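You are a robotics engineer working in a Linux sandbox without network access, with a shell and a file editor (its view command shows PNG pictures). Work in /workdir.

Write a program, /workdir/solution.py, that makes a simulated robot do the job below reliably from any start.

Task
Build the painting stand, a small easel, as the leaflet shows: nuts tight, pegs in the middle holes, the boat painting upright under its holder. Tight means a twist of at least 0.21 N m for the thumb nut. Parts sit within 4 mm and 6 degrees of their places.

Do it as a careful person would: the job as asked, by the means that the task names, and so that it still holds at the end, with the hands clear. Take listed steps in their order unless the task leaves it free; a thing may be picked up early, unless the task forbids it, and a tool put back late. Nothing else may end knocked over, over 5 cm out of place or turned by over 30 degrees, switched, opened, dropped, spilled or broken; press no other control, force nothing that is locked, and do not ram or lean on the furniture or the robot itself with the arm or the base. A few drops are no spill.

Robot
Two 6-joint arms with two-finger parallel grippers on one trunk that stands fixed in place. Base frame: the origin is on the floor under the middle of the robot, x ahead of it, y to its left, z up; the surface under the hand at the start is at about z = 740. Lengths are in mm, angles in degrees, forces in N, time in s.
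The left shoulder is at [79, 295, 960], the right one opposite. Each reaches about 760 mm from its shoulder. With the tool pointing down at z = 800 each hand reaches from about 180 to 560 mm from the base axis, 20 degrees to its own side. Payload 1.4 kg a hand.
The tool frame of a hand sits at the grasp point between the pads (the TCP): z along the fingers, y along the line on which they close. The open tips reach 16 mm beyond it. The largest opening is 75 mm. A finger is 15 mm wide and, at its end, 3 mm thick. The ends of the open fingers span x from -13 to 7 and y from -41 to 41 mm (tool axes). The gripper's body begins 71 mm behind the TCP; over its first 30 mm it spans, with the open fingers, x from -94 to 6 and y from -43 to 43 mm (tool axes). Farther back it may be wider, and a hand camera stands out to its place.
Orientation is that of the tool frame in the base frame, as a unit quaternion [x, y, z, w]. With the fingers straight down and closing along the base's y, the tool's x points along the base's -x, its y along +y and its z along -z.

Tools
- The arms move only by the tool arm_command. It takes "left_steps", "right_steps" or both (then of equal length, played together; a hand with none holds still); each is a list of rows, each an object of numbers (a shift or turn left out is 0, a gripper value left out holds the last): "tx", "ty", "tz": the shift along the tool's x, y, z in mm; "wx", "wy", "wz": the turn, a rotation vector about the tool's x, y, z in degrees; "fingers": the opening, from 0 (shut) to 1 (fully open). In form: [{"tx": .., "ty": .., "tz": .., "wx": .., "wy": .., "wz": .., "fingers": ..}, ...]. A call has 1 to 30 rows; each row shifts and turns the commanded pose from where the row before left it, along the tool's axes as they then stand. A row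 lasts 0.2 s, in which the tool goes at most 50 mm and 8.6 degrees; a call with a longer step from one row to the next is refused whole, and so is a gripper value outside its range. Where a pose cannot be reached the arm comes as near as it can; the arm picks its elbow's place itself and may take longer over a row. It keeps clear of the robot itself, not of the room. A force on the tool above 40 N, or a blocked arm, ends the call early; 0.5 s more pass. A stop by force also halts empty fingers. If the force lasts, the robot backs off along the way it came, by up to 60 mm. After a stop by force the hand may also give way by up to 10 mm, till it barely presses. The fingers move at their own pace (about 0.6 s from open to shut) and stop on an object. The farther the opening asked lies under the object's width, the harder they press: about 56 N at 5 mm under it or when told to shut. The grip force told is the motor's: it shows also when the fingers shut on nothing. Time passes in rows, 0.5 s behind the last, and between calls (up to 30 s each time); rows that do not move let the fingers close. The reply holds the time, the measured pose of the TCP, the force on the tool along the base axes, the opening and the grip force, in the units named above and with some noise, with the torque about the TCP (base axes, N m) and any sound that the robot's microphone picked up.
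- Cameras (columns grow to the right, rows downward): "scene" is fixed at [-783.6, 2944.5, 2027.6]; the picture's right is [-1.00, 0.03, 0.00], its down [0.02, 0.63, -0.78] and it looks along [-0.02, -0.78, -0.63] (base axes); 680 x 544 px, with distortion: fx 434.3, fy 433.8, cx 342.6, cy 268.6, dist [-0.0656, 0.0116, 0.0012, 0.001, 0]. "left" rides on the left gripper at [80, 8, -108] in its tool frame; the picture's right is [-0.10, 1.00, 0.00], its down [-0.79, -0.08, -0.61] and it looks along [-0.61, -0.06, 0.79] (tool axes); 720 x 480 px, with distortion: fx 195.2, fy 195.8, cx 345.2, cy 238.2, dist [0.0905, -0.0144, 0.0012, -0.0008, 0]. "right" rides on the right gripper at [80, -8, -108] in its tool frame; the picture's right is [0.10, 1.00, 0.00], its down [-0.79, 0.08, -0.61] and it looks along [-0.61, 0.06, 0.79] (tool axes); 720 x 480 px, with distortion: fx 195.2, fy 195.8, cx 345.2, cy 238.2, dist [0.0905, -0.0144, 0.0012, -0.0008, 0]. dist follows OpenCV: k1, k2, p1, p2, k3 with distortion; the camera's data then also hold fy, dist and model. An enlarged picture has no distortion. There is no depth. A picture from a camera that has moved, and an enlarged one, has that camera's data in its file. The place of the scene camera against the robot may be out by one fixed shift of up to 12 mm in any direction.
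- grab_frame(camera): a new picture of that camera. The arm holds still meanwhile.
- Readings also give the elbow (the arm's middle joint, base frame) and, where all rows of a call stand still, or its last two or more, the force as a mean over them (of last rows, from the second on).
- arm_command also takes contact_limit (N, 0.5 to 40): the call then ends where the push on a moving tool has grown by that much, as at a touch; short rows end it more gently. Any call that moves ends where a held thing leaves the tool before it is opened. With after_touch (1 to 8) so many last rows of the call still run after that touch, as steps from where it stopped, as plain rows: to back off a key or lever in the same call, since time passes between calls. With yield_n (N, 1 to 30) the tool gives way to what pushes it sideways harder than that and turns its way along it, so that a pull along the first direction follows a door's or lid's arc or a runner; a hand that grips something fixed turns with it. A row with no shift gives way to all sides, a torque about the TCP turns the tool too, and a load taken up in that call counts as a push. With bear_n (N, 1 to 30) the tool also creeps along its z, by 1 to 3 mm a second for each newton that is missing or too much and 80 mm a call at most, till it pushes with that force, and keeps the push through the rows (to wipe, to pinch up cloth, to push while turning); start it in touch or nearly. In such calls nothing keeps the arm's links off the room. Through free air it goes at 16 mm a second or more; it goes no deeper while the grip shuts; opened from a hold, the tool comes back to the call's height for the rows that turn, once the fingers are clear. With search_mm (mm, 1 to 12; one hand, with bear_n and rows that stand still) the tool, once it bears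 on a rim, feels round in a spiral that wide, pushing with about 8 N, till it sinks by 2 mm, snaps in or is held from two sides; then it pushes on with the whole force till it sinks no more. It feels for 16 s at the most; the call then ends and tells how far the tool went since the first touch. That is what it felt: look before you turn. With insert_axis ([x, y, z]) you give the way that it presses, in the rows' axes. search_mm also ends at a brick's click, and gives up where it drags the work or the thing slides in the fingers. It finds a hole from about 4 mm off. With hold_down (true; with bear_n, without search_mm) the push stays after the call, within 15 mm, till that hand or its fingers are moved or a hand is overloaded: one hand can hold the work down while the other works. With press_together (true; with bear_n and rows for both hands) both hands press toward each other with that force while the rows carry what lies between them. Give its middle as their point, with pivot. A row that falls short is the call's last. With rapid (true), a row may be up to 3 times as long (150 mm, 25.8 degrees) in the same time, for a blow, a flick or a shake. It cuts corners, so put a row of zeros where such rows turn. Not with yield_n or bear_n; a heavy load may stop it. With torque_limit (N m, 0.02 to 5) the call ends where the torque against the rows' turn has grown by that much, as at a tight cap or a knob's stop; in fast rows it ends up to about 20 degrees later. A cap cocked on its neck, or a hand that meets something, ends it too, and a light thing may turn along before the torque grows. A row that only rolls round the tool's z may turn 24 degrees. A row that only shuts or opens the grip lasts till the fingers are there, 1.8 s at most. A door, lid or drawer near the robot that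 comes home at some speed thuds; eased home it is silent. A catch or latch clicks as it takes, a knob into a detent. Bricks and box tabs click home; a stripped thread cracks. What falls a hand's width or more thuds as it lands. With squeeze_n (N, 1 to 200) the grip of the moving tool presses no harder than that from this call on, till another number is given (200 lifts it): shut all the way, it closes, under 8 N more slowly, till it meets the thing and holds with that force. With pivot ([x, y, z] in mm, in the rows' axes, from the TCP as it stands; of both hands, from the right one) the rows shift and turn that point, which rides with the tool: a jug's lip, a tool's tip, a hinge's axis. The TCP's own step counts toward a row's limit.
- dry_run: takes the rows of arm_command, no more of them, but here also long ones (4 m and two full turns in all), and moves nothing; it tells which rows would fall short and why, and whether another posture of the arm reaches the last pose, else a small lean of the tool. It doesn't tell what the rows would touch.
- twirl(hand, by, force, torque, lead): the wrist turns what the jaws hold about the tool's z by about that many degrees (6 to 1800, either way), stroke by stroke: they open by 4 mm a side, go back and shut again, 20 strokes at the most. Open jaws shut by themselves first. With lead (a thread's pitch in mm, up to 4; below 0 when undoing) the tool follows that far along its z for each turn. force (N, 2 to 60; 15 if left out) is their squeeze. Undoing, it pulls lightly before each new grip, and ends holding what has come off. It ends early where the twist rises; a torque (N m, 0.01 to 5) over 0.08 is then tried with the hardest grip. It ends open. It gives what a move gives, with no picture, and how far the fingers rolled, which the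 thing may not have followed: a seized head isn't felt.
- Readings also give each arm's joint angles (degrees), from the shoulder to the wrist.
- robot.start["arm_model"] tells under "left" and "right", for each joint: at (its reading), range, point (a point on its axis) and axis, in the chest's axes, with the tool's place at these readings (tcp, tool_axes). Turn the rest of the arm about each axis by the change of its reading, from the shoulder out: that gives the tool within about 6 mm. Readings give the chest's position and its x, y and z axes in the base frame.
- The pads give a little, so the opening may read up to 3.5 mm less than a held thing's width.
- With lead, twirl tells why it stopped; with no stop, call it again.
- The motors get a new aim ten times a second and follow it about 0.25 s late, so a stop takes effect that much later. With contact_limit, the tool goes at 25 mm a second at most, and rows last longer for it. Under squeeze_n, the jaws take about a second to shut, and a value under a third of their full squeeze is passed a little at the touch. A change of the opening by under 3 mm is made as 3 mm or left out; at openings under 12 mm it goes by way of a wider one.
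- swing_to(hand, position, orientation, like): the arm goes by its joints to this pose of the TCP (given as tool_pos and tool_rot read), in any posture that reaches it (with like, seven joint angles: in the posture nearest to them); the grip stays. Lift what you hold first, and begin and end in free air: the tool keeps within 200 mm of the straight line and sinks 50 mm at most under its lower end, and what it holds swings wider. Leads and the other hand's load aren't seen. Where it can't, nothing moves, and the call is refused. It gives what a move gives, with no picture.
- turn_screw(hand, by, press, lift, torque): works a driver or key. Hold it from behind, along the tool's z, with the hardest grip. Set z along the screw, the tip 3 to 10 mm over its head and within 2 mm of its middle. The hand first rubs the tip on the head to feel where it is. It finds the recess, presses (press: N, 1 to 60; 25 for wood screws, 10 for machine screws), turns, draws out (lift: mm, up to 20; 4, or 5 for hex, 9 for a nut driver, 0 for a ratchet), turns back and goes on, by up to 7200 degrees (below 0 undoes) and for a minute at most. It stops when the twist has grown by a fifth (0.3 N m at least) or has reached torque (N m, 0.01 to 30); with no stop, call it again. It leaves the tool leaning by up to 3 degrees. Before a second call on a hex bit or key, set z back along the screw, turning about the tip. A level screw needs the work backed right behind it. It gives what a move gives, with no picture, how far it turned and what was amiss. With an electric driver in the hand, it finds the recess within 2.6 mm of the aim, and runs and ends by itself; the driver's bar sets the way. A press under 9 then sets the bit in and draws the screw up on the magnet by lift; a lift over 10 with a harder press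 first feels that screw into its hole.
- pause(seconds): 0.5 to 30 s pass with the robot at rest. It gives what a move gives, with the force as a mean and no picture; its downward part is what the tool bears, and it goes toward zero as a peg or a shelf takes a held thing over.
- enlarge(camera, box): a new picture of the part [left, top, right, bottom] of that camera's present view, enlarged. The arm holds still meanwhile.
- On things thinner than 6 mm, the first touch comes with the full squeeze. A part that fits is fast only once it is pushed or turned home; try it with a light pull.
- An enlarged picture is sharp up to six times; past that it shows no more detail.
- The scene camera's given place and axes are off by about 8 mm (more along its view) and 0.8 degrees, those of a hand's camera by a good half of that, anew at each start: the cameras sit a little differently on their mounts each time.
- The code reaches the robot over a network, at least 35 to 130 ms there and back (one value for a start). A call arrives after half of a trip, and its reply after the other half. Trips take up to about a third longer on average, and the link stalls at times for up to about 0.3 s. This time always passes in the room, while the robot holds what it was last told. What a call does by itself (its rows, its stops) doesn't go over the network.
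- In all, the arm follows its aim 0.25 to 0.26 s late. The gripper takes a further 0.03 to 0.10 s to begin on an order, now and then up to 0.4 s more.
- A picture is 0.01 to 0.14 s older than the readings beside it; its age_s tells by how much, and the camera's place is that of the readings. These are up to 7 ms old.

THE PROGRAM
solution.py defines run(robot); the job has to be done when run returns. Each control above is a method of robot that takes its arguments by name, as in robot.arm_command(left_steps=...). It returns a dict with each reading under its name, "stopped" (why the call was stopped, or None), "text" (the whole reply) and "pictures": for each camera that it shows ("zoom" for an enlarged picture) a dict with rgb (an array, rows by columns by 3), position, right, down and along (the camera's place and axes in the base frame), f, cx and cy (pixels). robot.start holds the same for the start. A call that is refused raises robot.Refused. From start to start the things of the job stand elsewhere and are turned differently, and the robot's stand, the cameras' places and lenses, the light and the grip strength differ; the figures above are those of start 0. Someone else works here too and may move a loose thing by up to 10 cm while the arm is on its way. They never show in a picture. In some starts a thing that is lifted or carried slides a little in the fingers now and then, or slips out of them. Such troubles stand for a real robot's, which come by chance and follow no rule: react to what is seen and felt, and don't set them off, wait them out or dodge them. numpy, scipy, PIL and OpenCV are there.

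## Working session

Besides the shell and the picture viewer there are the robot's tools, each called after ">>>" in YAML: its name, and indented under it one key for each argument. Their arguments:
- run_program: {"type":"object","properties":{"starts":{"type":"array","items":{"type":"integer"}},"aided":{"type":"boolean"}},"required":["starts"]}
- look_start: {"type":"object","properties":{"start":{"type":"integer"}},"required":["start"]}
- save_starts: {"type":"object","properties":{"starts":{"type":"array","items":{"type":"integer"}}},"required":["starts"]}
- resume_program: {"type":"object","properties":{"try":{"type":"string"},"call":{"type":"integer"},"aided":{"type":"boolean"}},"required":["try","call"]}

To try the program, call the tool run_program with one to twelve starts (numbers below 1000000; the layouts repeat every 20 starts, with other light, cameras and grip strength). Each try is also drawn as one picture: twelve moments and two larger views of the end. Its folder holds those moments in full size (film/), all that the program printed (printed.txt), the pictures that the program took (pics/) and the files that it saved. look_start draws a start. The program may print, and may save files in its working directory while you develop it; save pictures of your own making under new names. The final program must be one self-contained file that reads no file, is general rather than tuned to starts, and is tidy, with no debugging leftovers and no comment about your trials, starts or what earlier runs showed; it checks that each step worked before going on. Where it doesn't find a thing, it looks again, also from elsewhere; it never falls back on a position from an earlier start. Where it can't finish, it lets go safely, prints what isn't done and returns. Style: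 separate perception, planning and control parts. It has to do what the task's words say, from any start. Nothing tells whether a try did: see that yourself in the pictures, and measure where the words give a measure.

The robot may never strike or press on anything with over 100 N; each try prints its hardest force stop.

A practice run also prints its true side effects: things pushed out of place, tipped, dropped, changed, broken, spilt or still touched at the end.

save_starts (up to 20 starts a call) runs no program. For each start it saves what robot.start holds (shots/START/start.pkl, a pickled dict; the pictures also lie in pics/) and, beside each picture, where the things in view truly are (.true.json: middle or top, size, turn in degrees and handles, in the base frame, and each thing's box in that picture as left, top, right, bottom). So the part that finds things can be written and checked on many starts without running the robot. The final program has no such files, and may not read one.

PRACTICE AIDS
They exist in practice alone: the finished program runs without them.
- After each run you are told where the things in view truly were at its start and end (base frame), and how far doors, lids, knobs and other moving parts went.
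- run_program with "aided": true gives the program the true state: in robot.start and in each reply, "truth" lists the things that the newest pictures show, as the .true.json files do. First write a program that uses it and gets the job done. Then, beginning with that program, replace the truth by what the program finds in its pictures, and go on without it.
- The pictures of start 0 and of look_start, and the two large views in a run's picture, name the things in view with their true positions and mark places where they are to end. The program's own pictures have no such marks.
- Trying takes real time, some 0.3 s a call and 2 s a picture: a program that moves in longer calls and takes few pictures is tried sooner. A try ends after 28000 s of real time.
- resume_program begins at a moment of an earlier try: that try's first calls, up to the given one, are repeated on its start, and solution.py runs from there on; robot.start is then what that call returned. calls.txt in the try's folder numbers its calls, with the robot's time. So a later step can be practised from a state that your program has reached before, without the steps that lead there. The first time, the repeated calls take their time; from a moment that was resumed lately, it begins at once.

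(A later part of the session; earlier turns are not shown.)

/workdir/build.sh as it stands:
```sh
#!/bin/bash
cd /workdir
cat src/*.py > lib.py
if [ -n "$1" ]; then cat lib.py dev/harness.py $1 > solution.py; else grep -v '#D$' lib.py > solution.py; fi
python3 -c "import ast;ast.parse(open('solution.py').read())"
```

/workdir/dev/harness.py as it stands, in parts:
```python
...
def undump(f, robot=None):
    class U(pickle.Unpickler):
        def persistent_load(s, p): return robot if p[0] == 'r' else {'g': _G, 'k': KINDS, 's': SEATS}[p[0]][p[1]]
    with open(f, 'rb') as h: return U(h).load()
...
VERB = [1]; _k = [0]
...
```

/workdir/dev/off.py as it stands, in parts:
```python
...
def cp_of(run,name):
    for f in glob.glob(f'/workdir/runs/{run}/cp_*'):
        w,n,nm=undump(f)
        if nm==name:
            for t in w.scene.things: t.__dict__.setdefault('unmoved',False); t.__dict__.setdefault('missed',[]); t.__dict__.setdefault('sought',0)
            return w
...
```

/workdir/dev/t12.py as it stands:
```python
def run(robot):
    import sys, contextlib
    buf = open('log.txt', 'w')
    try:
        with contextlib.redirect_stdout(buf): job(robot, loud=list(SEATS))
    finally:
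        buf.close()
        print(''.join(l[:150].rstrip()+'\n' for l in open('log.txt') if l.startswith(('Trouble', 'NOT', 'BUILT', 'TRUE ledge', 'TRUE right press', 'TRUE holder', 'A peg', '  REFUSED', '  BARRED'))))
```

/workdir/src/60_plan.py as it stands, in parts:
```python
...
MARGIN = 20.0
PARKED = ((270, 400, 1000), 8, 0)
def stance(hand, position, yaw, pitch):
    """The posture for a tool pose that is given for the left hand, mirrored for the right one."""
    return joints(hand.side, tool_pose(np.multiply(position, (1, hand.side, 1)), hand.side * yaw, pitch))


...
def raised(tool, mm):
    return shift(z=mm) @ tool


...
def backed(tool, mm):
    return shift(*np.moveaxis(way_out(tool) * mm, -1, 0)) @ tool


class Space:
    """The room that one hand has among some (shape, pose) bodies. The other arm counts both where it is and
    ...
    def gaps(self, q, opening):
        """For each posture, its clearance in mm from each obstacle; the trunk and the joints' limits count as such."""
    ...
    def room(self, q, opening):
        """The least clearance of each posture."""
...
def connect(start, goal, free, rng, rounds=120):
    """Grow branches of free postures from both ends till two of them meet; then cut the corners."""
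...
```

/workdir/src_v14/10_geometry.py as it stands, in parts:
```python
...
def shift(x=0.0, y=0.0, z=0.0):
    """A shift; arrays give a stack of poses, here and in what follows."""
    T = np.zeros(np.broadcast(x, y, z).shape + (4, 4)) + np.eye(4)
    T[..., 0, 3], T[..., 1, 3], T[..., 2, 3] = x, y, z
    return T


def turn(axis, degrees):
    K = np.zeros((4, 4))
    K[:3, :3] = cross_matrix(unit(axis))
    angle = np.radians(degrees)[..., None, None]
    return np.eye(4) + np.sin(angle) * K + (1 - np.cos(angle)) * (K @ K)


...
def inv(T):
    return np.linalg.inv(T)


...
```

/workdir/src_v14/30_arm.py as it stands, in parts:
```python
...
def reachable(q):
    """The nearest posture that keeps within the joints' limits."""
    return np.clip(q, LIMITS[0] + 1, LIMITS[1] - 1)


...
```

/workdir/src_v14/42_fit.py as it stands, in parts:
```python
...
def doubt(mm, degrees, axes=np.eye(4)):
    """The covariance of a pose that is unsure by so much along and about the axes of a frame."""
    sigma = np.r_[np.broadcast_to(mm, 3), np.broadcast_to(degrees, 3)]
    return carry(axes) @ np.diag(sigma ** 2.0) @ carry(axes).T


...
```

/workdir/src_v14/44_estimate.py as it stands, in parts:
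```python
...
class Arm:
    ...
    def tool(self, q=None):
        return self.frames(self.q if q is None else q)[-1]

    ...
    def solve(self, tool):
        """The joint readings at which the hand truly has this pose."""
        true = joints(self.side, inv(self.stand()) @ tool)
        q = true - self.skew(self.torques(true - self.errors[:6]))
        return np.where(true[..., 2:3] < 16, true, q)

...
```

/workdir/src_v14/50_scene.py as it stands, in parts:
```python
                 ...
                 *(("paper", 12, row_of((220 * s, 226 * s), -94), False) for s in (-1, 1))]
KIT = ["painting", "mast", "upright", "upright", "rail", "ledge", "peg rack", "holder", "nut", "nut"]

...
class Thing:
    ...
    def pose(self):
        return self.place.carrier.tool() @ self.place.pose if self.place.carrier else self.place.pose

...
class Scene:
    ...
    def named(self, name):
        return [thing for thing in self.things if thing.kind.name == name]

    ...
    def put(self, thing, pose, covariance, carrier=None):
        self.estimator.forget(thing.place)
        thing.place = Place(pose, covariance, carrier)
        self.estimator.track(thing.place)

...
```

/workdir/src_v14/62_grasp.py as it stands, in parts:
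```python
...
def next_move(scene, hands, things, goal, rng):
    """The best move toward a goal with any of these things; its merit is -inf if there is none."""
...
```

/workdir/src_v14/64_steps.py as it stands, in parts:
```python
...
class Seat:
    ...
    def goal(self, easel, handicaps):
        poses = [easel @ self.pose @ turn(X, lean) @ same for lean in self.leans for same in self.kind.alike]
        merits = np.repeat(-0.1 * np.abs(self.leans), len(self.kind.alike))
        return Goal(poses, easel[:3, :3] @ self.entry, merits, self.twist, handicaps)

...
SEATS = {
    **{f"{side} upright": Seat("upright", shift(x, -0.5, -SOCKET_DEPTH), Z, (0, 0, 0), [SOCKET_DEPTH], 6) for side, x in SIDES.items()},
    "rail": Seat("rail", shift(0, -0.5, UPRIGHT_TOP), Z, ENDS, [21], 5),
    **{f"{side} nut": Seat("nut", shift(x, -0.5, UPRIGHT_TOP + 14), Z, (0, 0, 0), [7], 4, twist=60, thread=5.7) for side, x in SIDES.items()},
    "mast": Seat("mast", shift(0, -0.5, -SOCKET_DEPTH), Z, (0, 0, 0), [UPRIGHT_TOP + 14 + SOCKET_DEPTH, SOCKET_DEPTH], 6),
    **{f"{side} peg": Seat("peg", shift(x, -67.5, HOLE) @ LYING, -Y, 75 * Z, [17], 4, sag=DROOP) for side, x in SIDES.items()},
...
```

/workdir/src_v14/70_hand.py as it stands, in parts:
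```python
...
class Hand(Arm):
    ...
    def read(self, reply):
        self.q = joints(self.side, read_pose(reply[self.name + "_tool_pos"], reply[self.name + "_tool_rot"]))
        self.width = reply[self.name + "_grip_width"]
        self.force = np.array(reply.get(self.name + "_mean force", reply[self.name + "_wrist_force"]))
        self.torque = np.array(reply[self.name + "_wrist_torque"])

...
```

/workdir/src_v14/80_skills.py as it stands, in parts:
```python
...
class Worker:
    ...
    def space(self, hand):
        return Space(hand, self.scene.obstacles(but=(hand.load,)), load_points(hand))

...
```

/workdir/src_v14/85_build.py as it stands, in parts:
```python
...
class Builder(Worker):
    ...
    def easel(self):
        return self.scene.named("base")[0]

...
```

```bash
cd /workdir && ./build.sh dev/t12.py && cd dev && cat > q2.py <<'E'
exec(open('off.py').read())
import time
VERB[0]=0
def oldpath(self, start, goal, opening, rng):
    ends = self.hand.tool(np.array([start, goal]))
    least = self.room([start, goal], opening) - 1.5
    def free(q, margin):
        away = np.linalg.norm(self.hand.tool(q)[:, None, :3] - ends[:, :3], axis=2) @ (50, 0, 50, 1)
        return self.room(q, opening) >= np.minimum(margin, (least + 0.006 * margin * away).min(1))
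    for margin in (MARGIN, MARGIN / 2):
        route = connect(start, goal, functools.partial(free, margin=margin), rng)
        if route is not None: return route
def cmp(tag, sp, a, b, op):
    o=[]
    for f in (oldpath, Space.path):
        t=time.time(); p=f(sp,a,b,op,np.random.default_rng(0))
        o.append('NONE' if p is None else len(p)); o.append(round(time.time()-t,1))
    if 'NONE' in o or o[3]>3: print(tag,o,sp.gaps(np.array([a,b]),op).round().astype(int).tolist(),flush=True)
    N[0]+=1; N[1]+=o[1]; N[2]+=o[3]
N=[0,0,0]
names=list(SEATS)
for run in sys.argv[1:]:
    for f in sorted(glob.glob(f'/workdir/runs/{run}/cp_*')):
        w,n,nm=undump(f)
        nxt={'gather':names[0],'right press':'painting',**dict(zip(names,names[1:]))}.get(nm)
        for h in w.hands:
            h.bound=()
        for h in w.hands:
            if np.abs(stance(h,*PARKED)-h.q).max()>3: cmp(f'{run} {nm} park {h.name}', w.space(h), h.q, stance(h,*PARKED), h.width)
        if not nxt or nm=='ledge': continue
        for h in w.hands: h.q=stance(h,*PARKED)
        seat=SEATS[nxt]
        m=next_move(w.scene,w.hands,w.scene.named(seat.kind.name),seat.goal(w.easel.pose,{}),w.rng)
        if not np.isfinite(m.merit): continue
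        h=m.hand
        cmp(f'{run} {nxt} come', w.space(h), h.q, reachable(h.solve(backed(m.thing.pose@m.pick,45))), m.opening)
        q=h.solve(raised(m.thing.pose@m.tool,42))
        w.scene.put(m.thing,inv(m.tool),doubt(0,0),h); h.load=m.thing; h.q=q
        end=shift(*(w.easel.pose[:3,:3]@seat.entry if m.last else 40*Z))@m.pose@(turn(Z,seat.twist) if m.last else np.eye(4))@m.tool
        cmp(f'{run} {nxt} carry', w.space(h), q, reachable(h.solve(end)), m.width)
print(N)
E
(OMP_NUM_THREADS=1 timeout 560 python3 q2.py 075_start15{2,3,4,7} 066_start14{4,5} > o1.txt 2>&1 &) ; OMP_NUM_THREADS=1 timeout 560 python3 q2.py 075_start15{5,6,8,9} 066_start14{6,7} > o2.txt 2>&1; sleep 10; cat o1.txt o2.txt | cut -c1-260
```

```text
075_start154 mast park right [3, 1.2, 1, 4.8] [[169, 25, 40, 387, 244, 291, 333, 202, 188, 190, 319, 53, 16], [243, 35, 106, 417, 170, 281, 486, 226, 220, 216, 485, 158, 48]]
[219, 50.00000000000004, 55.400000000000034]
075_start158 painting carry [1, 0.0, 4, 4.5] [[30, -66, 90, 225, 17, 86, 201, 1392, 142, 578], [143, 41, 12, 349, 333, 202, 233, 624, 142, 378]]
[276, 62.400000000000034, 69.69999999999999]
```

```bash
cd /workdir && cat build.sh && ./build.sh && python3 dev/unused.py; wc -l solution.py; ls runs | tail -20; df -h /workdir | tail -1
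```

```text
#!/bin/bash
cd /workdir
cat src/*.py > lib.py
if [ -n "$1" ]; then cat lib.py dev/harness.py $1 > solution.py; else grep -v '#D$' lib.py > solution.py; fi
python3 -c "import ast;ast.parse(open('solution.py').read())"
152 4
2789 solution.py
066_start148
066_start149
066_start150
066_start151
067_start144
068_start144
069_start144
070_start144
071_start144
072_start144
073_start144
074_start144
075_start152
075_start153
075_start154
075_start155
075_start156
075_start157
075_start158
075_start159
/dev/vda        252G   13G   70G  15% /
```

```bash
cd /workdir && cat dev/unused.py | tail -12; grep -n "open(\|pickle\|imwrite\|truth" solution.py | head; grep -n "print(" solution.py; cp solution.py final_076.py
```

```text
for n in t.body:
    if isinstance(n,ast.Assign):
        for m in ast.walk(n):
            if isinstance(m,ast.Name) and isinstance(m.ctx,ast.Store) and not uses[m.id]: print('global',m.id,m.lineno)
for f in ast.walk(t):
    if isinstance(f,ast.FunctionDef):
        loads={m.id for m in ast.walk(f) if isinstance(m,ast.Name) and isinstance(m.ctx,ast.Load)}
        for m in ast.walk(f):
            if isinstance(m,ast.Name) and isinstance(m.ctx,ast.Store) and m.id not in loads and m.id!='_': print('local',f.name,m.id,m.lineno)
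        for a in f.args.args:
            if a.arg not in loads and a.arg!='self': print('arg',f.name,a.arg)
print(max(map(len,src.splitlines())), sum(len(l)>140 for l in src.splitlines()))
2672:            print("Trouble:", slip)
2728:            return print("A peg is out of the fingertips' reach.")
2776:            print("Trouble:", trouble)
2788:        print("The hands could not be brought clear.")
2789:    print("Not done: " + ", ".join(name for name, _ in steps) if steps else "The stand is built.")
```

>>> run_program:
  starts: [160,161,162,163,164,165]

```text
start 160: the program ran to its end; ended at 1676 s after 1061 calls; force stops 0; side effects: none; picture: runs/076_start160/film.png
truly, at the start (base frame, mm): easel base middle [449.0, 26.0, 775.0], turned 176.0 degrees; easel upright middle [367.0, 372.0, 749.0], turned -14.0 degrees; ledge peg middle [440.0, -197.0, 758.0], turned -88.0 degrees; easel upright middle [450.0, 296.0, 749.0], turned 4.0 degrees; ledge peg middle [442.0, -258.0, 758.0], turned -88.0 degrees; easel mast middle [298.0, 348.0, 746.0], turned 0.0 degrees; cross rail middle [516.0, 345.0, 747.0], turned -83.0 degrees; canvas ledge middle [589.0, 315.0, 755.0], turned -88.0 degrees; canvas holder middle [311.0, -219.0, 751.0], turned -168.0 degrees; boat painting middle [652.0, -179.0, 836.0], turned -101.0 degrees; thumb nut middle [276.0, -151.0, 747.0], turned -84.0 degrees; thumb nut middle [669.0, -296.0, 747.0], turned -91.0 degrees; peg rest middle [437.0, -228.0, 749.0], turned -88.0 degrees
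truly, at the end (base frame, mm): easel base middle [336.0, 29.0, 775.0], turned -100.0 degrees; easel upright middle [353.0, 128.0, 871.0], turned 80.0 degrees; ledge peg middle [319.0, 133.0, 844.0], turned -106.0 degrees; easel upright middle [318.0, -70.0, 871.0], turned 80.0 degrees; ledge peg middle [285.0, -64.0, 844.0], turned -106.0 degrees; easel mast middle [343.0, 27.0, 920.0], turned 80.0 degrees; cross rail middle [349.0, 26.0, 962.0], turned -100.0 degrees; canvas ledge middle [301.0, 35.0, 857.0], turned -100.0 degrees; canvas holder middle [350.0, 26.0, 1042.0], turned -101.0 degrees; boat painting middle [327.0, 31.0, 950.0], turned -100.0 degrees; thumb nut middle [367.0, 125.0, 976.0], turned -75.0 degrees; thumb nut middle [333.0, -72.0, 976.0], turned -90.0 degrees; peg rest middle [437.0, -229.0, 749.0], turned -87.0 degrees
Trouble: the rail has slipped out of the fingers
The stand is built.

start 161: the program ran to its end; ended at 1743 s after 1096 calls; force stops 0; side effects: none; picture: runs/076_start161/film.png
truly, at the start (base frame, mm): easel base middle [445.0, -18.0, 775.0], turned 176.0 degrees; easel upright middle [275.0, 339.0, 749.0], turned 10.0 degrees; ledge peg middle [263.0, -185.0, 758.0], turned -95.0 degrees; easel upright middle [349.0, 294.0, 749.0], turned -4.0 degrees; ledge peg middle [258.0, -246.0, 758.0], turned -95.0 degrees; easel mast middle [200.0, 355.0, 746.0], turned 4.0 degrees; cross rail middle [412.0, 327.0, 747.0], turned -89.0 degrees; canvas ledge middle [473.0, 302.0, 755.0], turned -94.0 degrees; canvas holder middle [370.0, -428.0, 751.0], turned -78.0 degrees; boat painting middle [462.0, -310.0, 836.0], turned -74.0 degrees; thumb nut middle [268.0, 69.0, 747.0], turned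 -123.0 degrees; thumb nut middle [282.0, -300.0, 747.0], turned -21.0 degrees; peg rest middle [256.0, -215.0, 749.0], turned -95.0 degrees; slotted rest middle [462.0, -310.0, 755.0], turned -74.0 degrees
truly, at the end (base frame, mm): easel base middle [345.0, 12.0, 775.0], turned -98.0 degrees; easel upright middle [330.0, -87.0, 871.0], turned 82.0 degrees; ledge peg middle [297.0, -81.0, 844.0], turned -111.0 degrees; easel upright middle [358.0, 111.0, 871.0], turned 82.0 degrees; ledge peg middle [325.0, 117.0, 844.0], turned -111.0 degrees; easel mast middle [352.0, 12.0, 920.0], turned -98.0 degrees; cross rail middle [358.0, 11.0, 962.0], turned -98.0 degrees; canvas ledge middle [310.0, 17.0, 857.0], turned -98.0 degrees; canvas holder middle [359.0, 12.0, 1042.0], turned -98.0 degrees; boat painting middle [336.0, 14.0, 950.0], turned -98.0 degrees; thumb nut middle [345.0, -89.0, 976.0], turned -147.0 degrees; thumb nut middle [373.0, 109.0, 976.0], turned 31.0 degrees; peg rest middle [253.0, -216.0, 749.0], turned -95.0 degrees; slotted rest middle [457.0, -310.0, 755.0], turned -74.0 degrees; leaflet middle [675.0, 372.0, 873.0], turned -74.0 degrees
The stand is built.

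start 162: the program ran to its end; ended at 1832 s after 1215 calls; force stops 0; side effects: none; picture: runs/076_start162/film.png
truly, at the start (base frame, mm): easel base middle [462.0, 46.0, 775.0], turned -179.0 degrees; easel upright middle [394.0, 341.0, 749.0], turned -1.0 degrees; ledge peg middle [526.0, -182.0, 758.0], turned -87.0 degrees; easel upright middle [450.0, 346.0, 749.0], turned -3.0 degrees; ledge peg middle [530.0, -243.0, 758.0], turned -87.0 degrees; easel mast middle [298.0, 368.0, 746.0], turned 4.0 degrees; cross rail middle [502.0, 365.0, 747.0], turned -92.0 degrees; canvas ledge middle [565.0, 344.0, 755.0], turned -93.0 degrees; canvas holder middle [332.0, -215.0, 751.0], turned -122.0 degrees; boat painting middle [656.0, -262.0, 836.0], turned -90.0 degrees; thumb nut middle [675.0, -31.0, 747.0], turned 89.0 degrees; thumb nut middle [394.0, -343.0, 747.0], turned -104.0 degrees; peg rest middle [524.0, -213.0, 749.0], turned -87.0 degrees
truly, at the end (base frame, mm): easel base middle [318.0, 6.0, 775.0], turned -97.0 degrees; easel upright middle [305.0, -94.0, 870.0], turned 83.0 degrees; ledge peg middle [271.0, -89.0, 842.0], turned -109.0 degrees; easel upright middle [329.0, 104.0, 873.0], turned 83.0 degrees; ledge peg middle [296.0, 109.0, 845.0], turned -99.0 degrees; easel mast middle [324.0, 4.0, 921.0], turned 83.0 degrees; cross rail middle [329.0, 3.0, 962.0], turned 83.0 degrees; canvas ledge middle [283.0, 11.0, 857.0], turned -97.0 degrees; canvas holder middle [328.0, 2.0, 1043.0], turned -98.0 degrees; boat painting middle [306.0, 5.0, 950.0], turned -96.0 degrees; thumb nut middle [318.0, -97.0, 975.0], turned 17.0 degrees; thumb nut middle [342.0, 102.0, 977.0], turned -125.0 degrees; peg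 rest middle [525.0, -216.0, 749.0], turned -85.0 degrees
Trouble: the base is not where it was
Trouble: the upright is not where it was
The stand is built.

start 163: the program ran to its end; ended at 1741 s after 1135 calls; force stops 0; side effects: none; picture: runs/076_start163/film.png
truly, at the start (base frame, mm): easel base middle [413.0, 52.0, 775.0], turned -91.0 degrees; easel upright middle [325.0, 309.0, 749.0], turned -5.0 degrees; ledge peg middle [446.0, -153.0, 758.0], turned -121.0 degrees; easel upright middle [392.0, 344.0, 749.0], turned -5.0 degrees; ledge peg middle [414.0, -205.0, 758.0], turned -121.0 degrees; easel mast middle [242.0, 322.0, 746.0], turned -5.0 degrees; cross rail middle [464.0, 332.0, 747.0], turned -100.0 degrees; canvas ledge middle [556.0, 336.0, 755.0], turned -88.0 degrees; canvas holder middle [328.0, -379.0, 751.0], turned -25.0 degrees; boat painting middle [564.0, -225.0, 836.0], turned -88.0 degrees; thumb nut middle [277.0, -128.0, 747.0], turned 91.0 degrees; thumb nut middle [486.0, -305.0, 747.0], turned 173.0 degrees; peg rest middle [426.0, -176.0, 749.0], turned -121.0 degrees; slotted rest middle [564.0, -225.0, 755.0], turned -88.0 degrees
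truly, at the end (base frame, mm): easel base middle [352.0, 45.0, 775.0], turned -97.0 degrees; easel upright middle [340.0, -54.0, 871.0], turned 83.0 degrees; ledge peg middle [307.0, -50.0, 844.0], turned -101.0 degrees; easel upright middle [363.0, 144.0, 871.0], turned 83.0 degrees; ledge peg middle [330.0, 149.0, 844.0], turned -109.0 degrees; easel mast middle [360.0, 45.0, 920.0], turned -97.0 degrees; cross rail middle [365.0, 44.0, 962.0], turned -97.0 degrees; canvas ledge middle [317.0, 50.0, 857.0], turned -96.0 degrees; canvas holder middle [367.0, 45.0, 1042.0], turned -97.0 degrees; boat painting middle [343.0, 46.0, 950.0], turned -97.0 degrees; thumb nut middle [378.0, 142.0, 976.0], turned 137.0 degrees; thumb nut middle [355.0, -56.0, 976.0], turned 129.0 degrees; peg rest middle [430.0, -183.0, 749.0], turned -117.0 degrees; slotted rest middle [572.0, -224.0, 755.0], turned -97.0 degrees
Trouble: the upright is not where it was
The stand is built.

start 164: the program ran to its end; ended at 2247 s after 1369 calls; force stops 0; side effects: none; picture: runs/076_start164/film.png
truly, at the start (base frame, mm): easel base middle [406.0, 44.0, 775.0], turned 98.0 degrees; easel upright middle [278.0, 350.0, 749.0], turned 1.0 degrees; ledge peg middle [298.0, -162.0, 758.0], turned -87.0 degrees; easel upright middle [323.0, 343.0, 749.0], turned 2.0 degrees; ledge peg middle [301.0, -223.0, 758.0], turned -87.0 degrees; easel mast middle [204.0, 387.0, 746.0], turned 3.0 degrees; cross rail middle [375.0, 340.0, 747.0], turned -92.0 degrees; canvas ledge middle [460.0, 343.0, 755.0], turned -93.0 degrees; canvas holder middle [256.0, -371.0, 751.0], turned 89.0 degrees; boat painting middle [498.0, -240.0, 836.0], turned -101.0 degrees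; thumb nut middle [218.0, 152.0, 747.0], turned -11.0 degrees; thumb nut middle [401.0, -287.0, 747.0], turned -65.0 degrees; peg rest middle [295.0, -192.0, 749.0], turned -87.0 degrees; slotted rest middle [498.0, -240.0, 755.0], turned -101.0 degrees; leaflet middle [690.0, 331.0, 873.0], turned -81.0 degrees
truly, at the end (base frame, mm): easel base middle [343.0, 48.0, 775.0], turned -104.0 degrees; easel upright middle [319.0, -48.0, 871.0], turned 76.0 degrees; ledge peg middle [335.0, 154.0, 844.0], turned -98.0 degrees; easel upright middle [367.0, 145.0, 871.0], turned 76.0 degrees; ledge peg middle [286.0, -40.0, 844.0], turned -117.0 degrees; easel mast middle [351.0, 46.0, 920.0], turned -104.0 degrees; cross rail middle [356.0, 45.0, 962.0], turned -104.0 degrees; canvas ledge middle [310.0, 57.0, 857.0], turned -104.0 degrees; canvas holder middle [357.0, 45.0, 1042.0], turned -105.0 degrees; boat painting middle [334.0, 50.0, 950.0], turned -104.0 degrees; thumb nut middle [382.0, 142.0, 976.0], turned 27.0 degrees; thumb nut middle [333.0, -52.0, 976.0], turned -29.0 degrees; peg rest middle [295.0, -194.0, 749.0], turned -85.0 degrees; slotted rest middle [497.0, -240.0, 755.0], turned -101.0 degrees
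Trouble: the ledge does not sit in its place
Trouble: the ledge does not sit in its place
Trouble: the ledge does not sit in its place
The stand is built.

start 165: the program ran to its end; ended at 1855 s after 1166 calls; force stops 0; side effects: none; picture: runs/076_start165/film.png
truly, at the start (base frame, mm): easel base middle [450.0, 92.0, 775.0], turned 89.0 degrees; easel upright middle [340.0, 406.0, 749.0], turned -4.0 degrees; ledge peg middle [414.0, -82.0, 758.0], turned -109.0 degrees; easel upright middle [408.0, 398.0, 749.0], turned 1.0 degrees; ledge peg middle [394.0, -140.0, 758.0], turned -109.0 degrees; easel mast middle [255.0, 369.0, 746.0], turned -8.0 degrees; cross rail middle [449.0, 398.0, 747.0], turned -90.0 degrees; canvas ledge middle [506.0, 411.0, 755.0], turned -88.0 degrees; canvas holder middle [463.0, -238.0, 751.0], turned 114.0 degrees; boat painting middle [639.0, -92.0, 836.0], turned -88.0 degrees; thumb nut middle [256.0, -282.0, 747.0], turned 136.0 degrees; peg rest middle [400.0, -109.0, 749.0], turned -109.0 degrees
truly, at the end (base frame, mm): easel base middle [386.0, 135.0, 775.0], turned -90.0 degrees; easel upright middle [385.0, 234.0, 871.0], turned 90.0 degrees; ledge peg middle [351.0, 235.0, 844.0], turned -66.0 degrees; easel upright middle [386.0, 35.0, 871.0], turned 90.0 degrees; ledge peg middle [352.0, 35.0, 844.0], turned -102.0 degrees; easel mast middle [393.0, 135.0, 920.0], turned -90.0 degrees; cross rail middle [399.0, 135.0, 962.0], turned 90.0 degrees; canvas ledge middle [352.0, 136.0, 857.0], turned -90.0 degrees; canvas holder middle [400.0, 134.0, 1042.0], turned -90.0 degrees; boat painting middle [377.0, 134.0, 950.0], turned -90.0 degrees; thumb nut middle [400.0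, 235.0, 976.0], turned -176.0 degrees; peg rest middle [399.0, -110.0, 749.0], turned -108.0 degrees
The stand is built.
```

View /workdir/runs/076_start165/film.png

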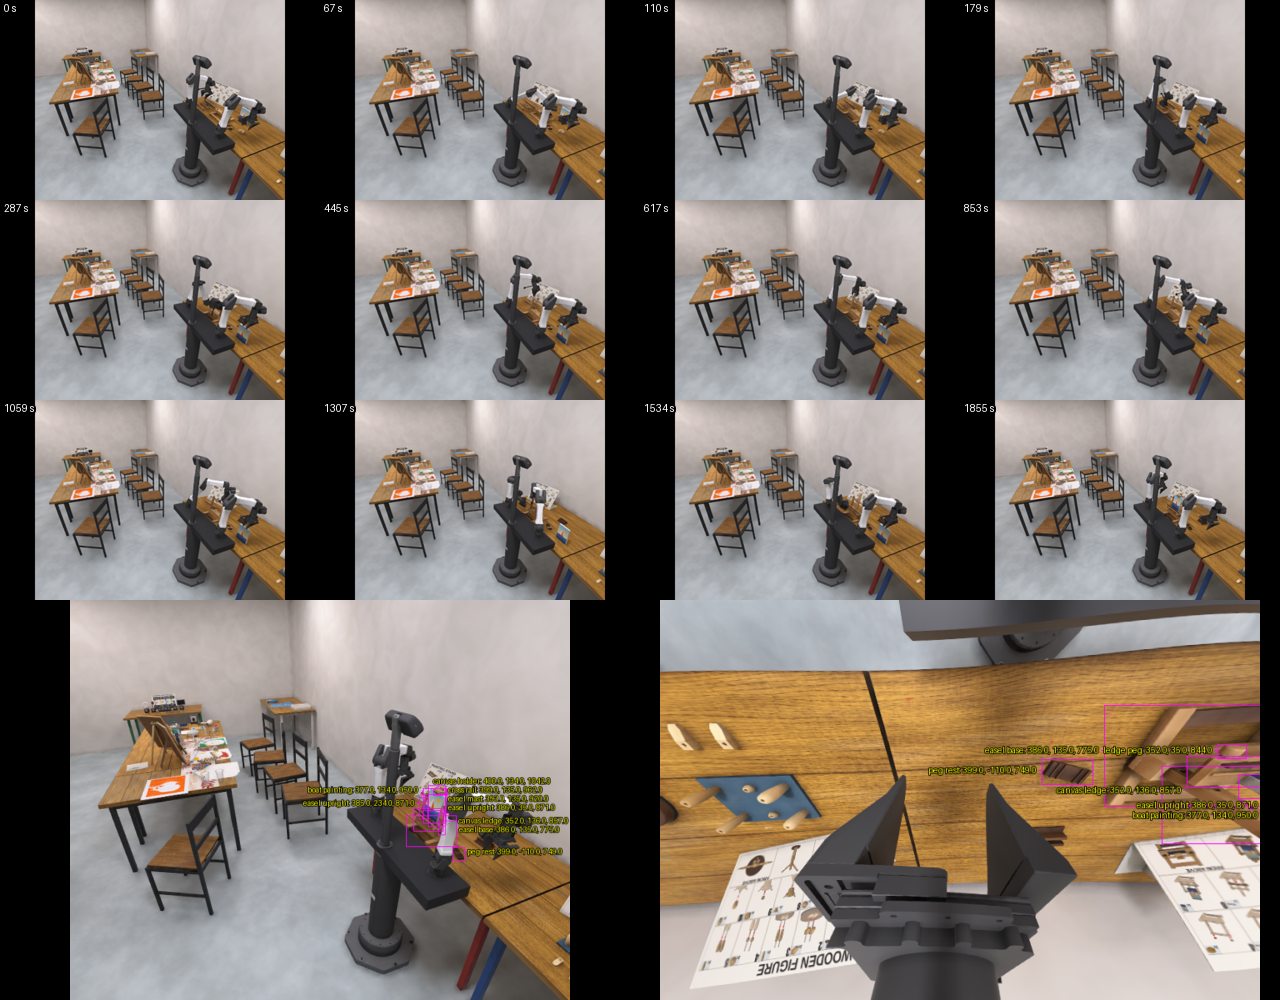

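View /workdir/runs/076_start164/film.png

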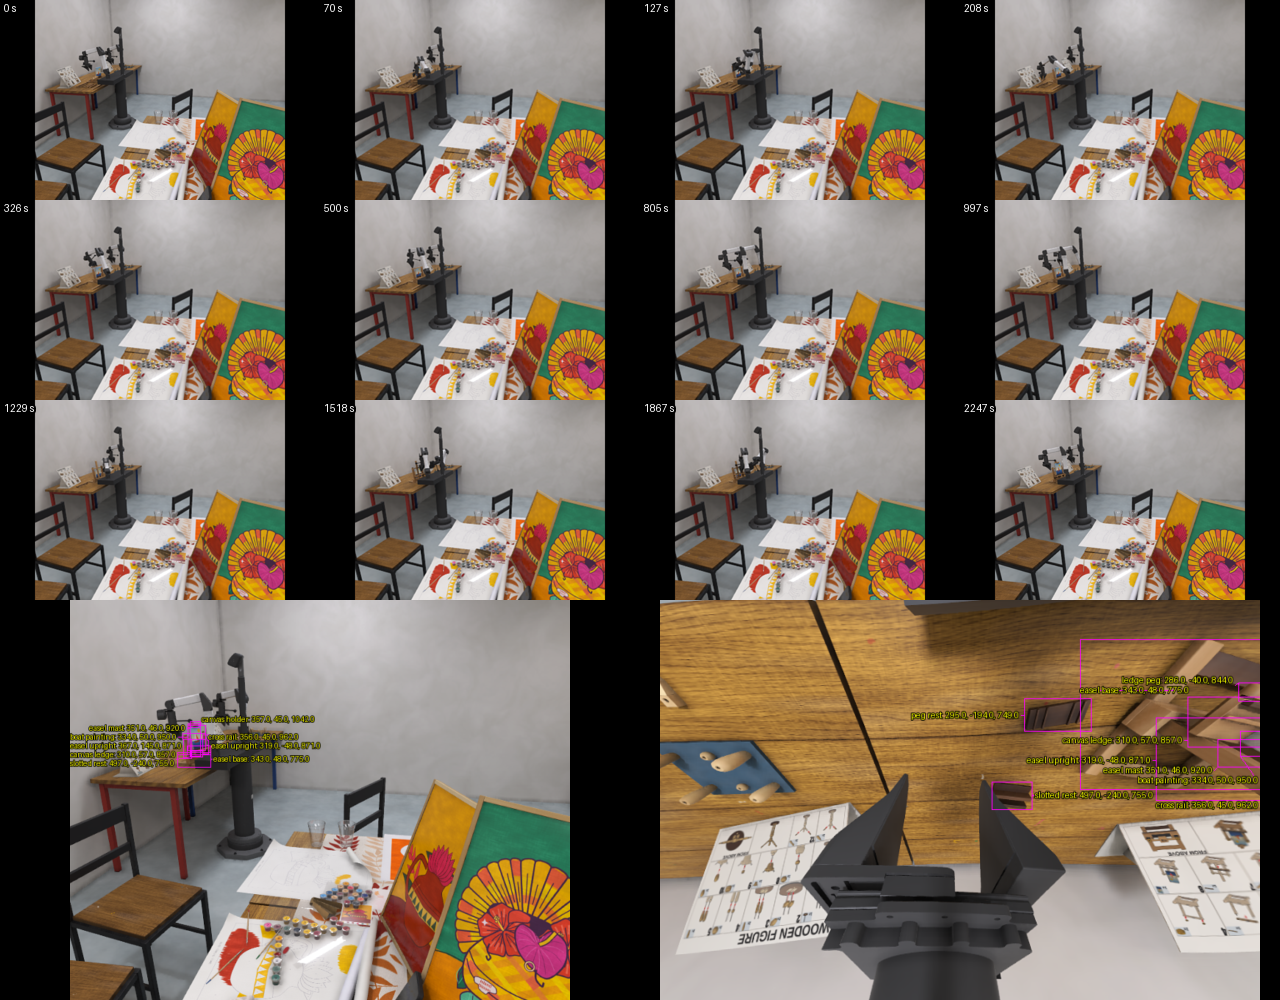

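```bash
cd /workdir && ls runs/076_start164 && ls runs/076_start164/pics | wc -l && cat runs/076_start164/printed.txt && grep -n "def \|^class " solution.py | sed -n '150,260p' | cut -c1-110
```

```text
calls.txt
film
film.png
pics
printed.txt
solution.py
456
Trouble: the ledge does not sit in its place
Trouble: the ledge does not sit in its place
Trouble: the ledge does not sit in its place
The stand is built.
1301:    def allows(self, tools, opening):
1310:    def path(self, start, goal, opening, rng):
1315:        def free(q, margin):
1325:    def viewpoints(self, points, toward=Z, distance=230.0, blinds=(), unlike=()):
1351:def passable(a, b, free):
1357:def connect(start, goal, free, rng, rounds=120):
1380:def shortened(route, free):
1388:def apart(centres, radii, others, their_radii):
1399:def pinches(axis, width, points, merit=0.0, depths=(3, 7, 10, 12.5), at=np.eye(4), step=10):
1408:def along(axis, places, through=(0, 0, 0)):
1412:def grazes(shape, tool, width):
1418:def grasps(kind):
1444:def spread(width):
1449:def comfort(tools, hand):
1454:class Goal:
1458:    def __init__(self, poses, entry=40 * Z, merits=0.0, twist=0, handicaps=()):
1462:    def merit(self, space, tools, widths):
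1477:class Move:
1482:    def __init__(self, merit=-np.inf, thing=None, hand=None, pick=None, tool=None, width=0, opening=0, po
1487:def best_of(moves):
1491:class Router:
1495:    def __init__(self, scene, hands, thing, more=(), skew_cost=0):
1510:    def askew(self, among, skew):
1515:    def takes(self, hand, pose, among, skew=0):
1529:    def ends(self, hand, goal, among):
1536:    def ease(self):
1540:    def usable(self, hand):
1543:    def move(self, hand, merit, poses, last):
1551:    def direct(self, goal):
1555:    def stop(self, pose):
1558:    def by_way_of(self, goal, stops):
1571:    def meeting_room(self, hand, grasp, others_grasp, poses):
1580:    def meeting(self, giver, grasp_merits, rng, count=30000):
1596:    def by_air(self, giver, rng):
1612:def next_move(scene, hands, things, goal, rng):
1625:def move_aside(scene, hands, thing, site):
1635:def rake(router, hand, way):
1648:def drags(scene, hands, thing):
1663:def poke(scene, hands, face):
1679:def strokes(space, nut):
1698:class Seat:
1704:    def __init__(self, kind, pose, way, tips, depths, force, loose=False, leans=(0,), twist=0, thread=0.0
1711:    def goal(self, easel, handicaps):
1716:    def out(self, mm):
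1744:def elbow_room(scene, thing, poses, reach=120.0, taken=()):
1755:def neighbours(scene, thing):
1763:def stops_for(scene, thing, rest=None, taken=(), spacing=110):
1779:def beside(sites, thing):
1785:def in_the_way(scene, hands, thing, site):
1793:def ease(scene, hands, sites, seat, tilt):
1802:def site_merit(scene, hands, sites):
1816:def building_sites(scene, hands):
1833:class Trouble(Exception):
1837:class Slipped(Trouble):
1841:def read_pose(position, quaternion):
1847:def camera_pose(picture):
1851:def eased(count):
1856:class Hand(Arm):
1862:    def __init__(self, robot, name, at_rest):
1871:    def read(self, reply):
1878:    def holds(self):
1882:    def lag(self):
1886:    def lean(self, force, point):
1892:    def rows(self, postures):
1897:    def paced(self, postures):
1904:    def may_go(self, postures):
1909:    def command(self, rows, **options):
1915:    def play(self, postures, opening=None, **options):
1936:    def sweep(self, start, end):
1942:    def travel(self, path, opening=None):
1950:    def line(self, tool, stride=12.0, rest=0, roughly=False):
1961:    def withdraw(self):
1965:    def press(self, tool, lead):
1972:    def miss(self, tool, points, way=np.zeros(3)):
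1977:    def glide(self, tool, points, way, stages, within=0.6, tries=6):
1987:    def shove(self, tool, way, most):
1999:    def wiggle(self, way, radius):
2006:    def relax(self):
2011:    def grip(self, opening, **options):
2014:    def pinch(self, tool, squeeze):
2022:    def picture(self, box):
2028:    def picture_of(self, points, border=15.0):
2047:class Worker:
2050:    def __init__(self, robot):
2058:    def space(self, hand):
2061:    def go(self, hand, q, opening=None):
2077:    def park(self, hand):
2084:    def survey(self):
2101:    def view(self, hand, points, **wishes):
2114:    def search(self, thing):
2130:    def inspect(self, thing):
2141:    def confirm(self, hand, thing):
2153:    def seize(self, move):
2168:    def come_up(self, move):
2174:    def take(self, move):
2181:    def check_hold(self, hand):
2193:    def release(self, hand, wider=11):
2200:    def lay_down(self, hand, pose, above=0):
2214:    def pass_on(self, move):
2231:    def put_away(self, hand):
2242:    def clear_away(self, thing, site):
2250:    def unblock(self, thing):
2255:    def drag(self, thing):
2271:    def fetch(self, things, goal):
2290:    def stand_back(self):
2311:class Builder(Worker):
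2312:    def __init__(self, robot):
2321:    def easel(self):
2324:    def way(self, seat):
2327:    def tool_at(self, hand, pose):
2331:    def offsets(self, thing, seat, home):
```

```bash
cd /workdir && sed -n '2296,2560p' solution.py
```

```text
                self.put_away(hand)
            elif hand.load:
                self.scene.lose(hand.load)
                hand.load = None
            self.park(hand)


# =============================================================================
# Control: fitting the parts to the easel
# =============================================================================

SEATED = 2.5                                      # mm that a part may seem to be out and still be home
SNUG, TIGHT = 0.17, 0.29                          # N m beyond the twist of a free nut


class Builder(Worker):
    def __init__(self, robot):
        super().__init__(robot)
        self.site = None                          # where the base has been set up
        self.move = None                          # the one that last brought a part to the easel
        self.threaded = False                     # whether that is a nut that has caught its thread
        self.shots = []                           # the views from which a part was last watched
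        self.failures = []                        # (seat, hand) for each part that would not go in

    @property
    def easel(self):
        return self.scene.named("base")[0]

    def way(self, seat):
        return self.easel.pose[:3, :3] @ seat.way

    def tool_at(self, hand, pose):
        """The tool's pose that has the load at this pose on the easel."""
        return self.easel.pose @ pose @ inv(hand.load.place.pose)

    def offsets(self, thing, seat, home):
        """Where each of a part's tips is from home, in the easel's axes."""
        return apply(inv(self.easel.pose) @ thing.pose @ inv(home), seat.tips) - seat.tips

    def offset(self, thing, seat, home):
        return self.offsets(thing, seat, home).mean(0)

    def level(self, thing, seat, home):
        """Whether all tips of a part are down alike."""
        return np.ptp(self.offsets(thing, seat, home) @ seat.way) < 4.5

    def out(self, thing, seat, home):
        """How far a part is still out of its seat."""
        return self.offset(thing, seat, home) @ seat.way

    def joint(self, thing, seat, out):
        """Points of a part and of the easel near where they meet when it is this far out.
        Both may have given way there since they were last seen."""
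        spots = apply(self.easel.pose @ seat.out(out), seat.tips)
        near = []
        for body, mm, degrees in ((self.easel, 1.8, 0.4), (thing, 0.7, 0.2)):
            self.scene.loosen(body, doubt(mm, degrees, inv(body.pose) @ shift(*spots.mean(0))))
            points = apply(body.pose, body.shape.skin)
            points = points[apart(points, 0, spots, 0) < 70]
            near.append(points[::len(points) // 25 + 1])
        return np.vstack(near)

    def glance(self, hand, thing, seat, out):
        """See a part and the easel from where the hand is. Returns whether both showed."""
        return self.scene.sight(hand.picture_of(self.joint(thing, seat, out)), self.easel, thing)

    def watch(self, hand, thing, seat, out, views):
        """See a part and the easel from several sides. Returns how many of the views showed both."""
        points, self.shots, seen = self.joint(thing, seat, out), [], 0
        toward = self.easel.pose[:3, :3] @ (self.rng.normal(0, 0.15), -1, 0.9)
        while seen < views and len(self.shots) < views + 2:
            ways = [self.way(seat), *(unit(shot.pose[:3, 3] - points.mean(0)) for shot in self.shots)]
            shot = self.view(hand, points, toward=toward, distance=max(200.0, np.ptp(seat.tips[:, 0])), unlike=ways)
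            if shot is None:
                break
            self.shots.append(shot)
            seen += self.scene.sight(shot, self.easel, thing)
        return seen

    def look_at(self, hand, thing, seat, out):
        """Find a part on the easel that the hand has let go; a loose one is best seen from the front."""
        sightings, views = self.easel.sightings, 1 + seat.loose
        seen = (not seat.loose and self.glance(hand, thing, seat, out)) or self.watch(hand.other, thing, seat, out, views)
        if seen < views and len(self.shots) > 1:
            seen += self.scene.hunt(thing, self.shots, self.rng)
        if not (seen or self.glance(hand, thing, seat, out)):
            if self.easel.sightings == sightings:
                raise Trouble("the easel is not where it was")
            self.scene.lose(thing)
            raise Trouble(f"the {thing.kind.name} does not show on the easel")

    def set_up(self):
        """Stand the base where both hands can build on it, moving parts aside that are in the way."""
        for _ in range(6):
            (site, *_), (merit, *_) = building_sites(self.scene, self.hands)
            if site_merit(self.scene, self.hands, self.easel.pose[None])[0] > merit - 3:
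                return
            blocking = [thing for thing in self.scene.things if thing is not self.easel and in_the_way(self.scene, self.hands, thing, site)]
            if not blocking:
                move = self.fetch([self.easel], Goal(site))
                return self.lay_down(move.hand, move.pose)
            if not self.clear_away(blocking[0], site):
                self.drag(blocking[0])
        raise Trouble("there is no room to build")

    def gather(self):
        """Bring nearer the small parts that the growing easel would put out of easy reach;
        the painting has to make way if it stands too close to one."""
        site, painting = self.easel.pose, self.scene.named("painting")[0]
        self.site, easel = site, [(seat.kind.shape, site @ seat.pose) for seat in SEATS.values()]
        for thing in self.scene.named("nut") + self.scene.named("holder"):
            if Router(self.scene, self.hands, thing, easel).ease() < 0.5 and not self.clear_away(thing, site):
                if np.linalg.norm((painting.middle - thing.middle)[:2]) < 160:
                    self.inspect(painting)
                    self.clear_away(painting, site)
                    self.clear_away(thing, site)

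    def line_up(self, hand, seat, home, stages):
        tool = self.tool_at(hand, home)
        hand.glide(tool, apply(inv(tool) @ self.easel.pose, seat.tips), self.way(seat), stages)

    def draw_back(self, hand, seat, home, out):
        """Pull the held part straight back till it is at least this far out."""
        mm = out - self.out(hand.load, seat, home)
        if mm > 4:
            hand.glide(hand.tool(), [PAD], self.way(seat), np.linspace(0, mm, int(mm / 15) + 5)[1:], tries=0)

    def take_aim(self, hand, seat, home, out):
        """Learn how the held part stands to the easel while it is about this far out."""
        seen = 0
        if seat.twist:
            self.park(hand.other)
            for angle in (-seat.twist, 0):
                self.line_up(hand, seat, home @ turn(Z, angle), (out + 4,))
                seen += self.glance(hand, hand.load, seat, out)
        else:
            self.glance(hand, hand.load, seat, out)
        if not (seen or self.watch(hand.other, hand.load, seat, out, 2)):
            raise Trouble(f"the {seat.kind.name} and its place cannot be seen together")

    def loosens(self, hand, seat, home):
        """Wiggle a part that is stuck; wider and wider if it is well inside. Returns whether it went on."""
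        out = self.out(hand.load, seat, home)
        radii = (3, 5, 7) if out < seat.depths[0] - 6 else (2.5,)
        for radius in () if seat.loose or seat.twist or out < SEATED else radii:
            hand.wiggle(self.way(seat), radius)
            if self.out(hand.load, seat, home) < out - 2.5:
                return True
        return False

    def slide_in(self, hand, seat, home, until):
        """Push the part in by short steps, setting it straight anew at each one, till it is only
        this far out or goes no farther under the seat's force."""
        step, force, lag = 3.5, 0, hand.lag
        for _ in range(70):
            out = self.out(hand.load, seat, home)
            if out < until + 0.7:
                break
            ahead = [out - depth for depth in (*seat.depths, 0) if depth < out + 5]
            step = min(step, max(min(ahead, default=0) - 2, 3), max(out - until, 2))
            tip = apply(self.easel.pose @ seat.out(out), seat.tips.mean(0))
            hand.press(self.tool_at(hand, seat.out(out - step) @ home), lag + hand.lean(-force * self.way(seat), tip))
            if out - self.out(hand.load, seat, home) > 0.4 * step + 0.3:
                step, force, lag = min(1.6 * step, 14), max(force - 1, 0), lag if force else hand.lag
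            elif force < seat.force:
                step, force = 2, min(force + 2, seat.force)
            elif not self.loosens(hand, seat, home):
                break

    def push(self, hand, seat, home, until):
        """Slide the part in, and look how far it truly is still out."""
        thing = hand.load
        self.slide_in(hand, seat, home, until)
        hand.relax()
        self.check_hold(hand)
        out = max(self.out(thing, seat, home), seat.depths[-1] / 3)
        self.scene.loosen(self.easel, on_table(self.easel.pose, 2, 1))
        if not self.glance(hand, thing, seat, out):
            self.watch(hand.other, thing, seat, out, 1)
        return self.out(thing, seat, home)

    def astray(self, thing, seat, home):
        """Whether a part has gone beside its seat, or past it."""
        offset = self.offset(thing, seat, home)
        return np.linalg.norm(offset - max(offset @ seat.way, -2) * seat.way) > seat.slack

    def insert(self, hand, seat, home):
        """Bring the held part home, by way of each place where it meets the easel. It is drawn back and aimed
        anew only as long as it has not gone in there; in doubt of that, the other hand has a look too."""
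        thing, astray = hand.load, False
        out = self.out(thing, seat, home)
        for depth, until in zip(seat.depths, [depth + 10 for depth in seat.depths[1:]] + [seat.thread - 5]):
            enough = max(until, seat.thread) + SEATED + 4 * (until > 10) + 2 * seat.loose
            for attempt in range(6):
                aim = home
                if out > depth - 5 or astray or seat.loose or seat.twist:
                    self.draw_back(hand, seat, home, depth + 10)
                    self.take_aim(hand, seat, home, depth + 5)
                    aside = self.rng.normal(0, 0.3 * attempt, 3)
                    aim = shift(*aside - seat.way * (aside @ seat.way)) @ home
                    self.line_up(hand, seat, aim, (depth + 9, depth + 6, depth + 3))
                out = self.push(hand, seat, aim, until)
                amiss = out > enough or (until < 10 and self.astray(thing, seat, home))
                if amiss and out < max(depth - 5, enough + 5) and not seat.twist:
                    self.watch(hand.other, thing, seat, np.clip(out, 0, depth), 2)
                    out = self.out(thing, seat, home)
                astray = until < 10 and self.astray(thing, seat, home)
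                if out > depth + 8:               # it touched sooner than it could have, so it has slid in the fingers
                    self.scene.put(thing, inv(hand.tool()) @ shift(*(depth - out) * self.way(seat)) @ thing.pose, doubt(0, 0), hand)
                    self.scene.loosen(thing, in_fingers(thing, 5, 3))
                if not astray and out < enough:
                    break
            else:
                raise Trouble(f"the {seat.kind.name} will not go in")

    def settle(self, hand, seat, home):
        """Lift a loose part and set it down again till it is seen to lie level; the painting,
        which nothing guides sideways, also till it is in the middle."""
        for _ in range(3):
            self.watch(hand.other, hand.load, seat, 0, 2)
            if not self.level(hand.load, seat, home):
                self.insert(hand, seat, home)
            elif seat.kind.name == "painting" and abs(self.offset(hand.load, seat, home)[0]) > 1:
                self.line_up(hand, seat, home, (6, 4, 2))
                self.push(hand, seat, home, -5)
            else:
                break

    def nudge(self, hand, seat, pose, mm):
        """Aim the held part this much farther out, and read the push on it at rest."""
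        hand.line(self.tool_at(hand, seat.out(self.out(hand.load, seat, pose) + mm) @ pose), rest=2, roughly=True)
        return hand.force @ self.way(seat)

    def gap_under(self, hand, seat):
        """How far the held nut is above the rail as one picture shows it, if that end of the rail may have been lifted."""
        nut, rail = hand.load, SEATS["rail"].pose
        shot, stud = hand.picture_of(self.joint(nut, seat, seat.thread)), inv(rail) @ frame(X, seat.way, seat.tips[0])
        fit = fit_part(shot, RAIL, self.easel.pose @ rail, doubt((1.5, 1.5, 4), 1.5, stud), [*shot.robot, (nut.shape, nut.pose)])
        return (inv(fit.pose @ stud) @ nut.pose)[2, 3] if fit.found > 0.2 else np.nan

    def holds_on(self, hand, seat, pose):
        """Lift the held nut a little. Returns whether its stud came along."""
        self.glance(hand, hand.load, seat, seat.thread)
        gap_before, pressed = self.gap_under(hand, seat), self.out(hand.load, seat, pose)
        for _ in range(7):
            if self.nudge(hand, seat, pose, 2.5) < -18 or self.out(hand.load, seat, pose) > pressed + 4.5:
                break
        return self.gap_under(hand, seat) < gap_before + 2.3

    def catch_thread(self, hand, seat, home):
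        """Turn the held nut while pressing it on its stud. Returns whether it then withstands a light pull."""
        self.park(hand.other)
        for angle in range(0, seat.twist + 1, 15):
            pose = home @ turn(Z, -angle)
            push = self.nudge(hand, seat, pose, -0.3)
            for _ in range(3 if angle < seat.twist else 0):
                if push < seat.force:
                    push = self.nudge(hand, seat, pose, -1.8)
        hand.relax()
        if not self.holds_on(hand, seat, pose):
            self.line_up(hand, seat, pose, (seat.depths[0] + 6,))
            return False
        self.threaded = True
        hand.relax()
        self.slide_in(hand, seat, pose, seat.thread - 5)
```

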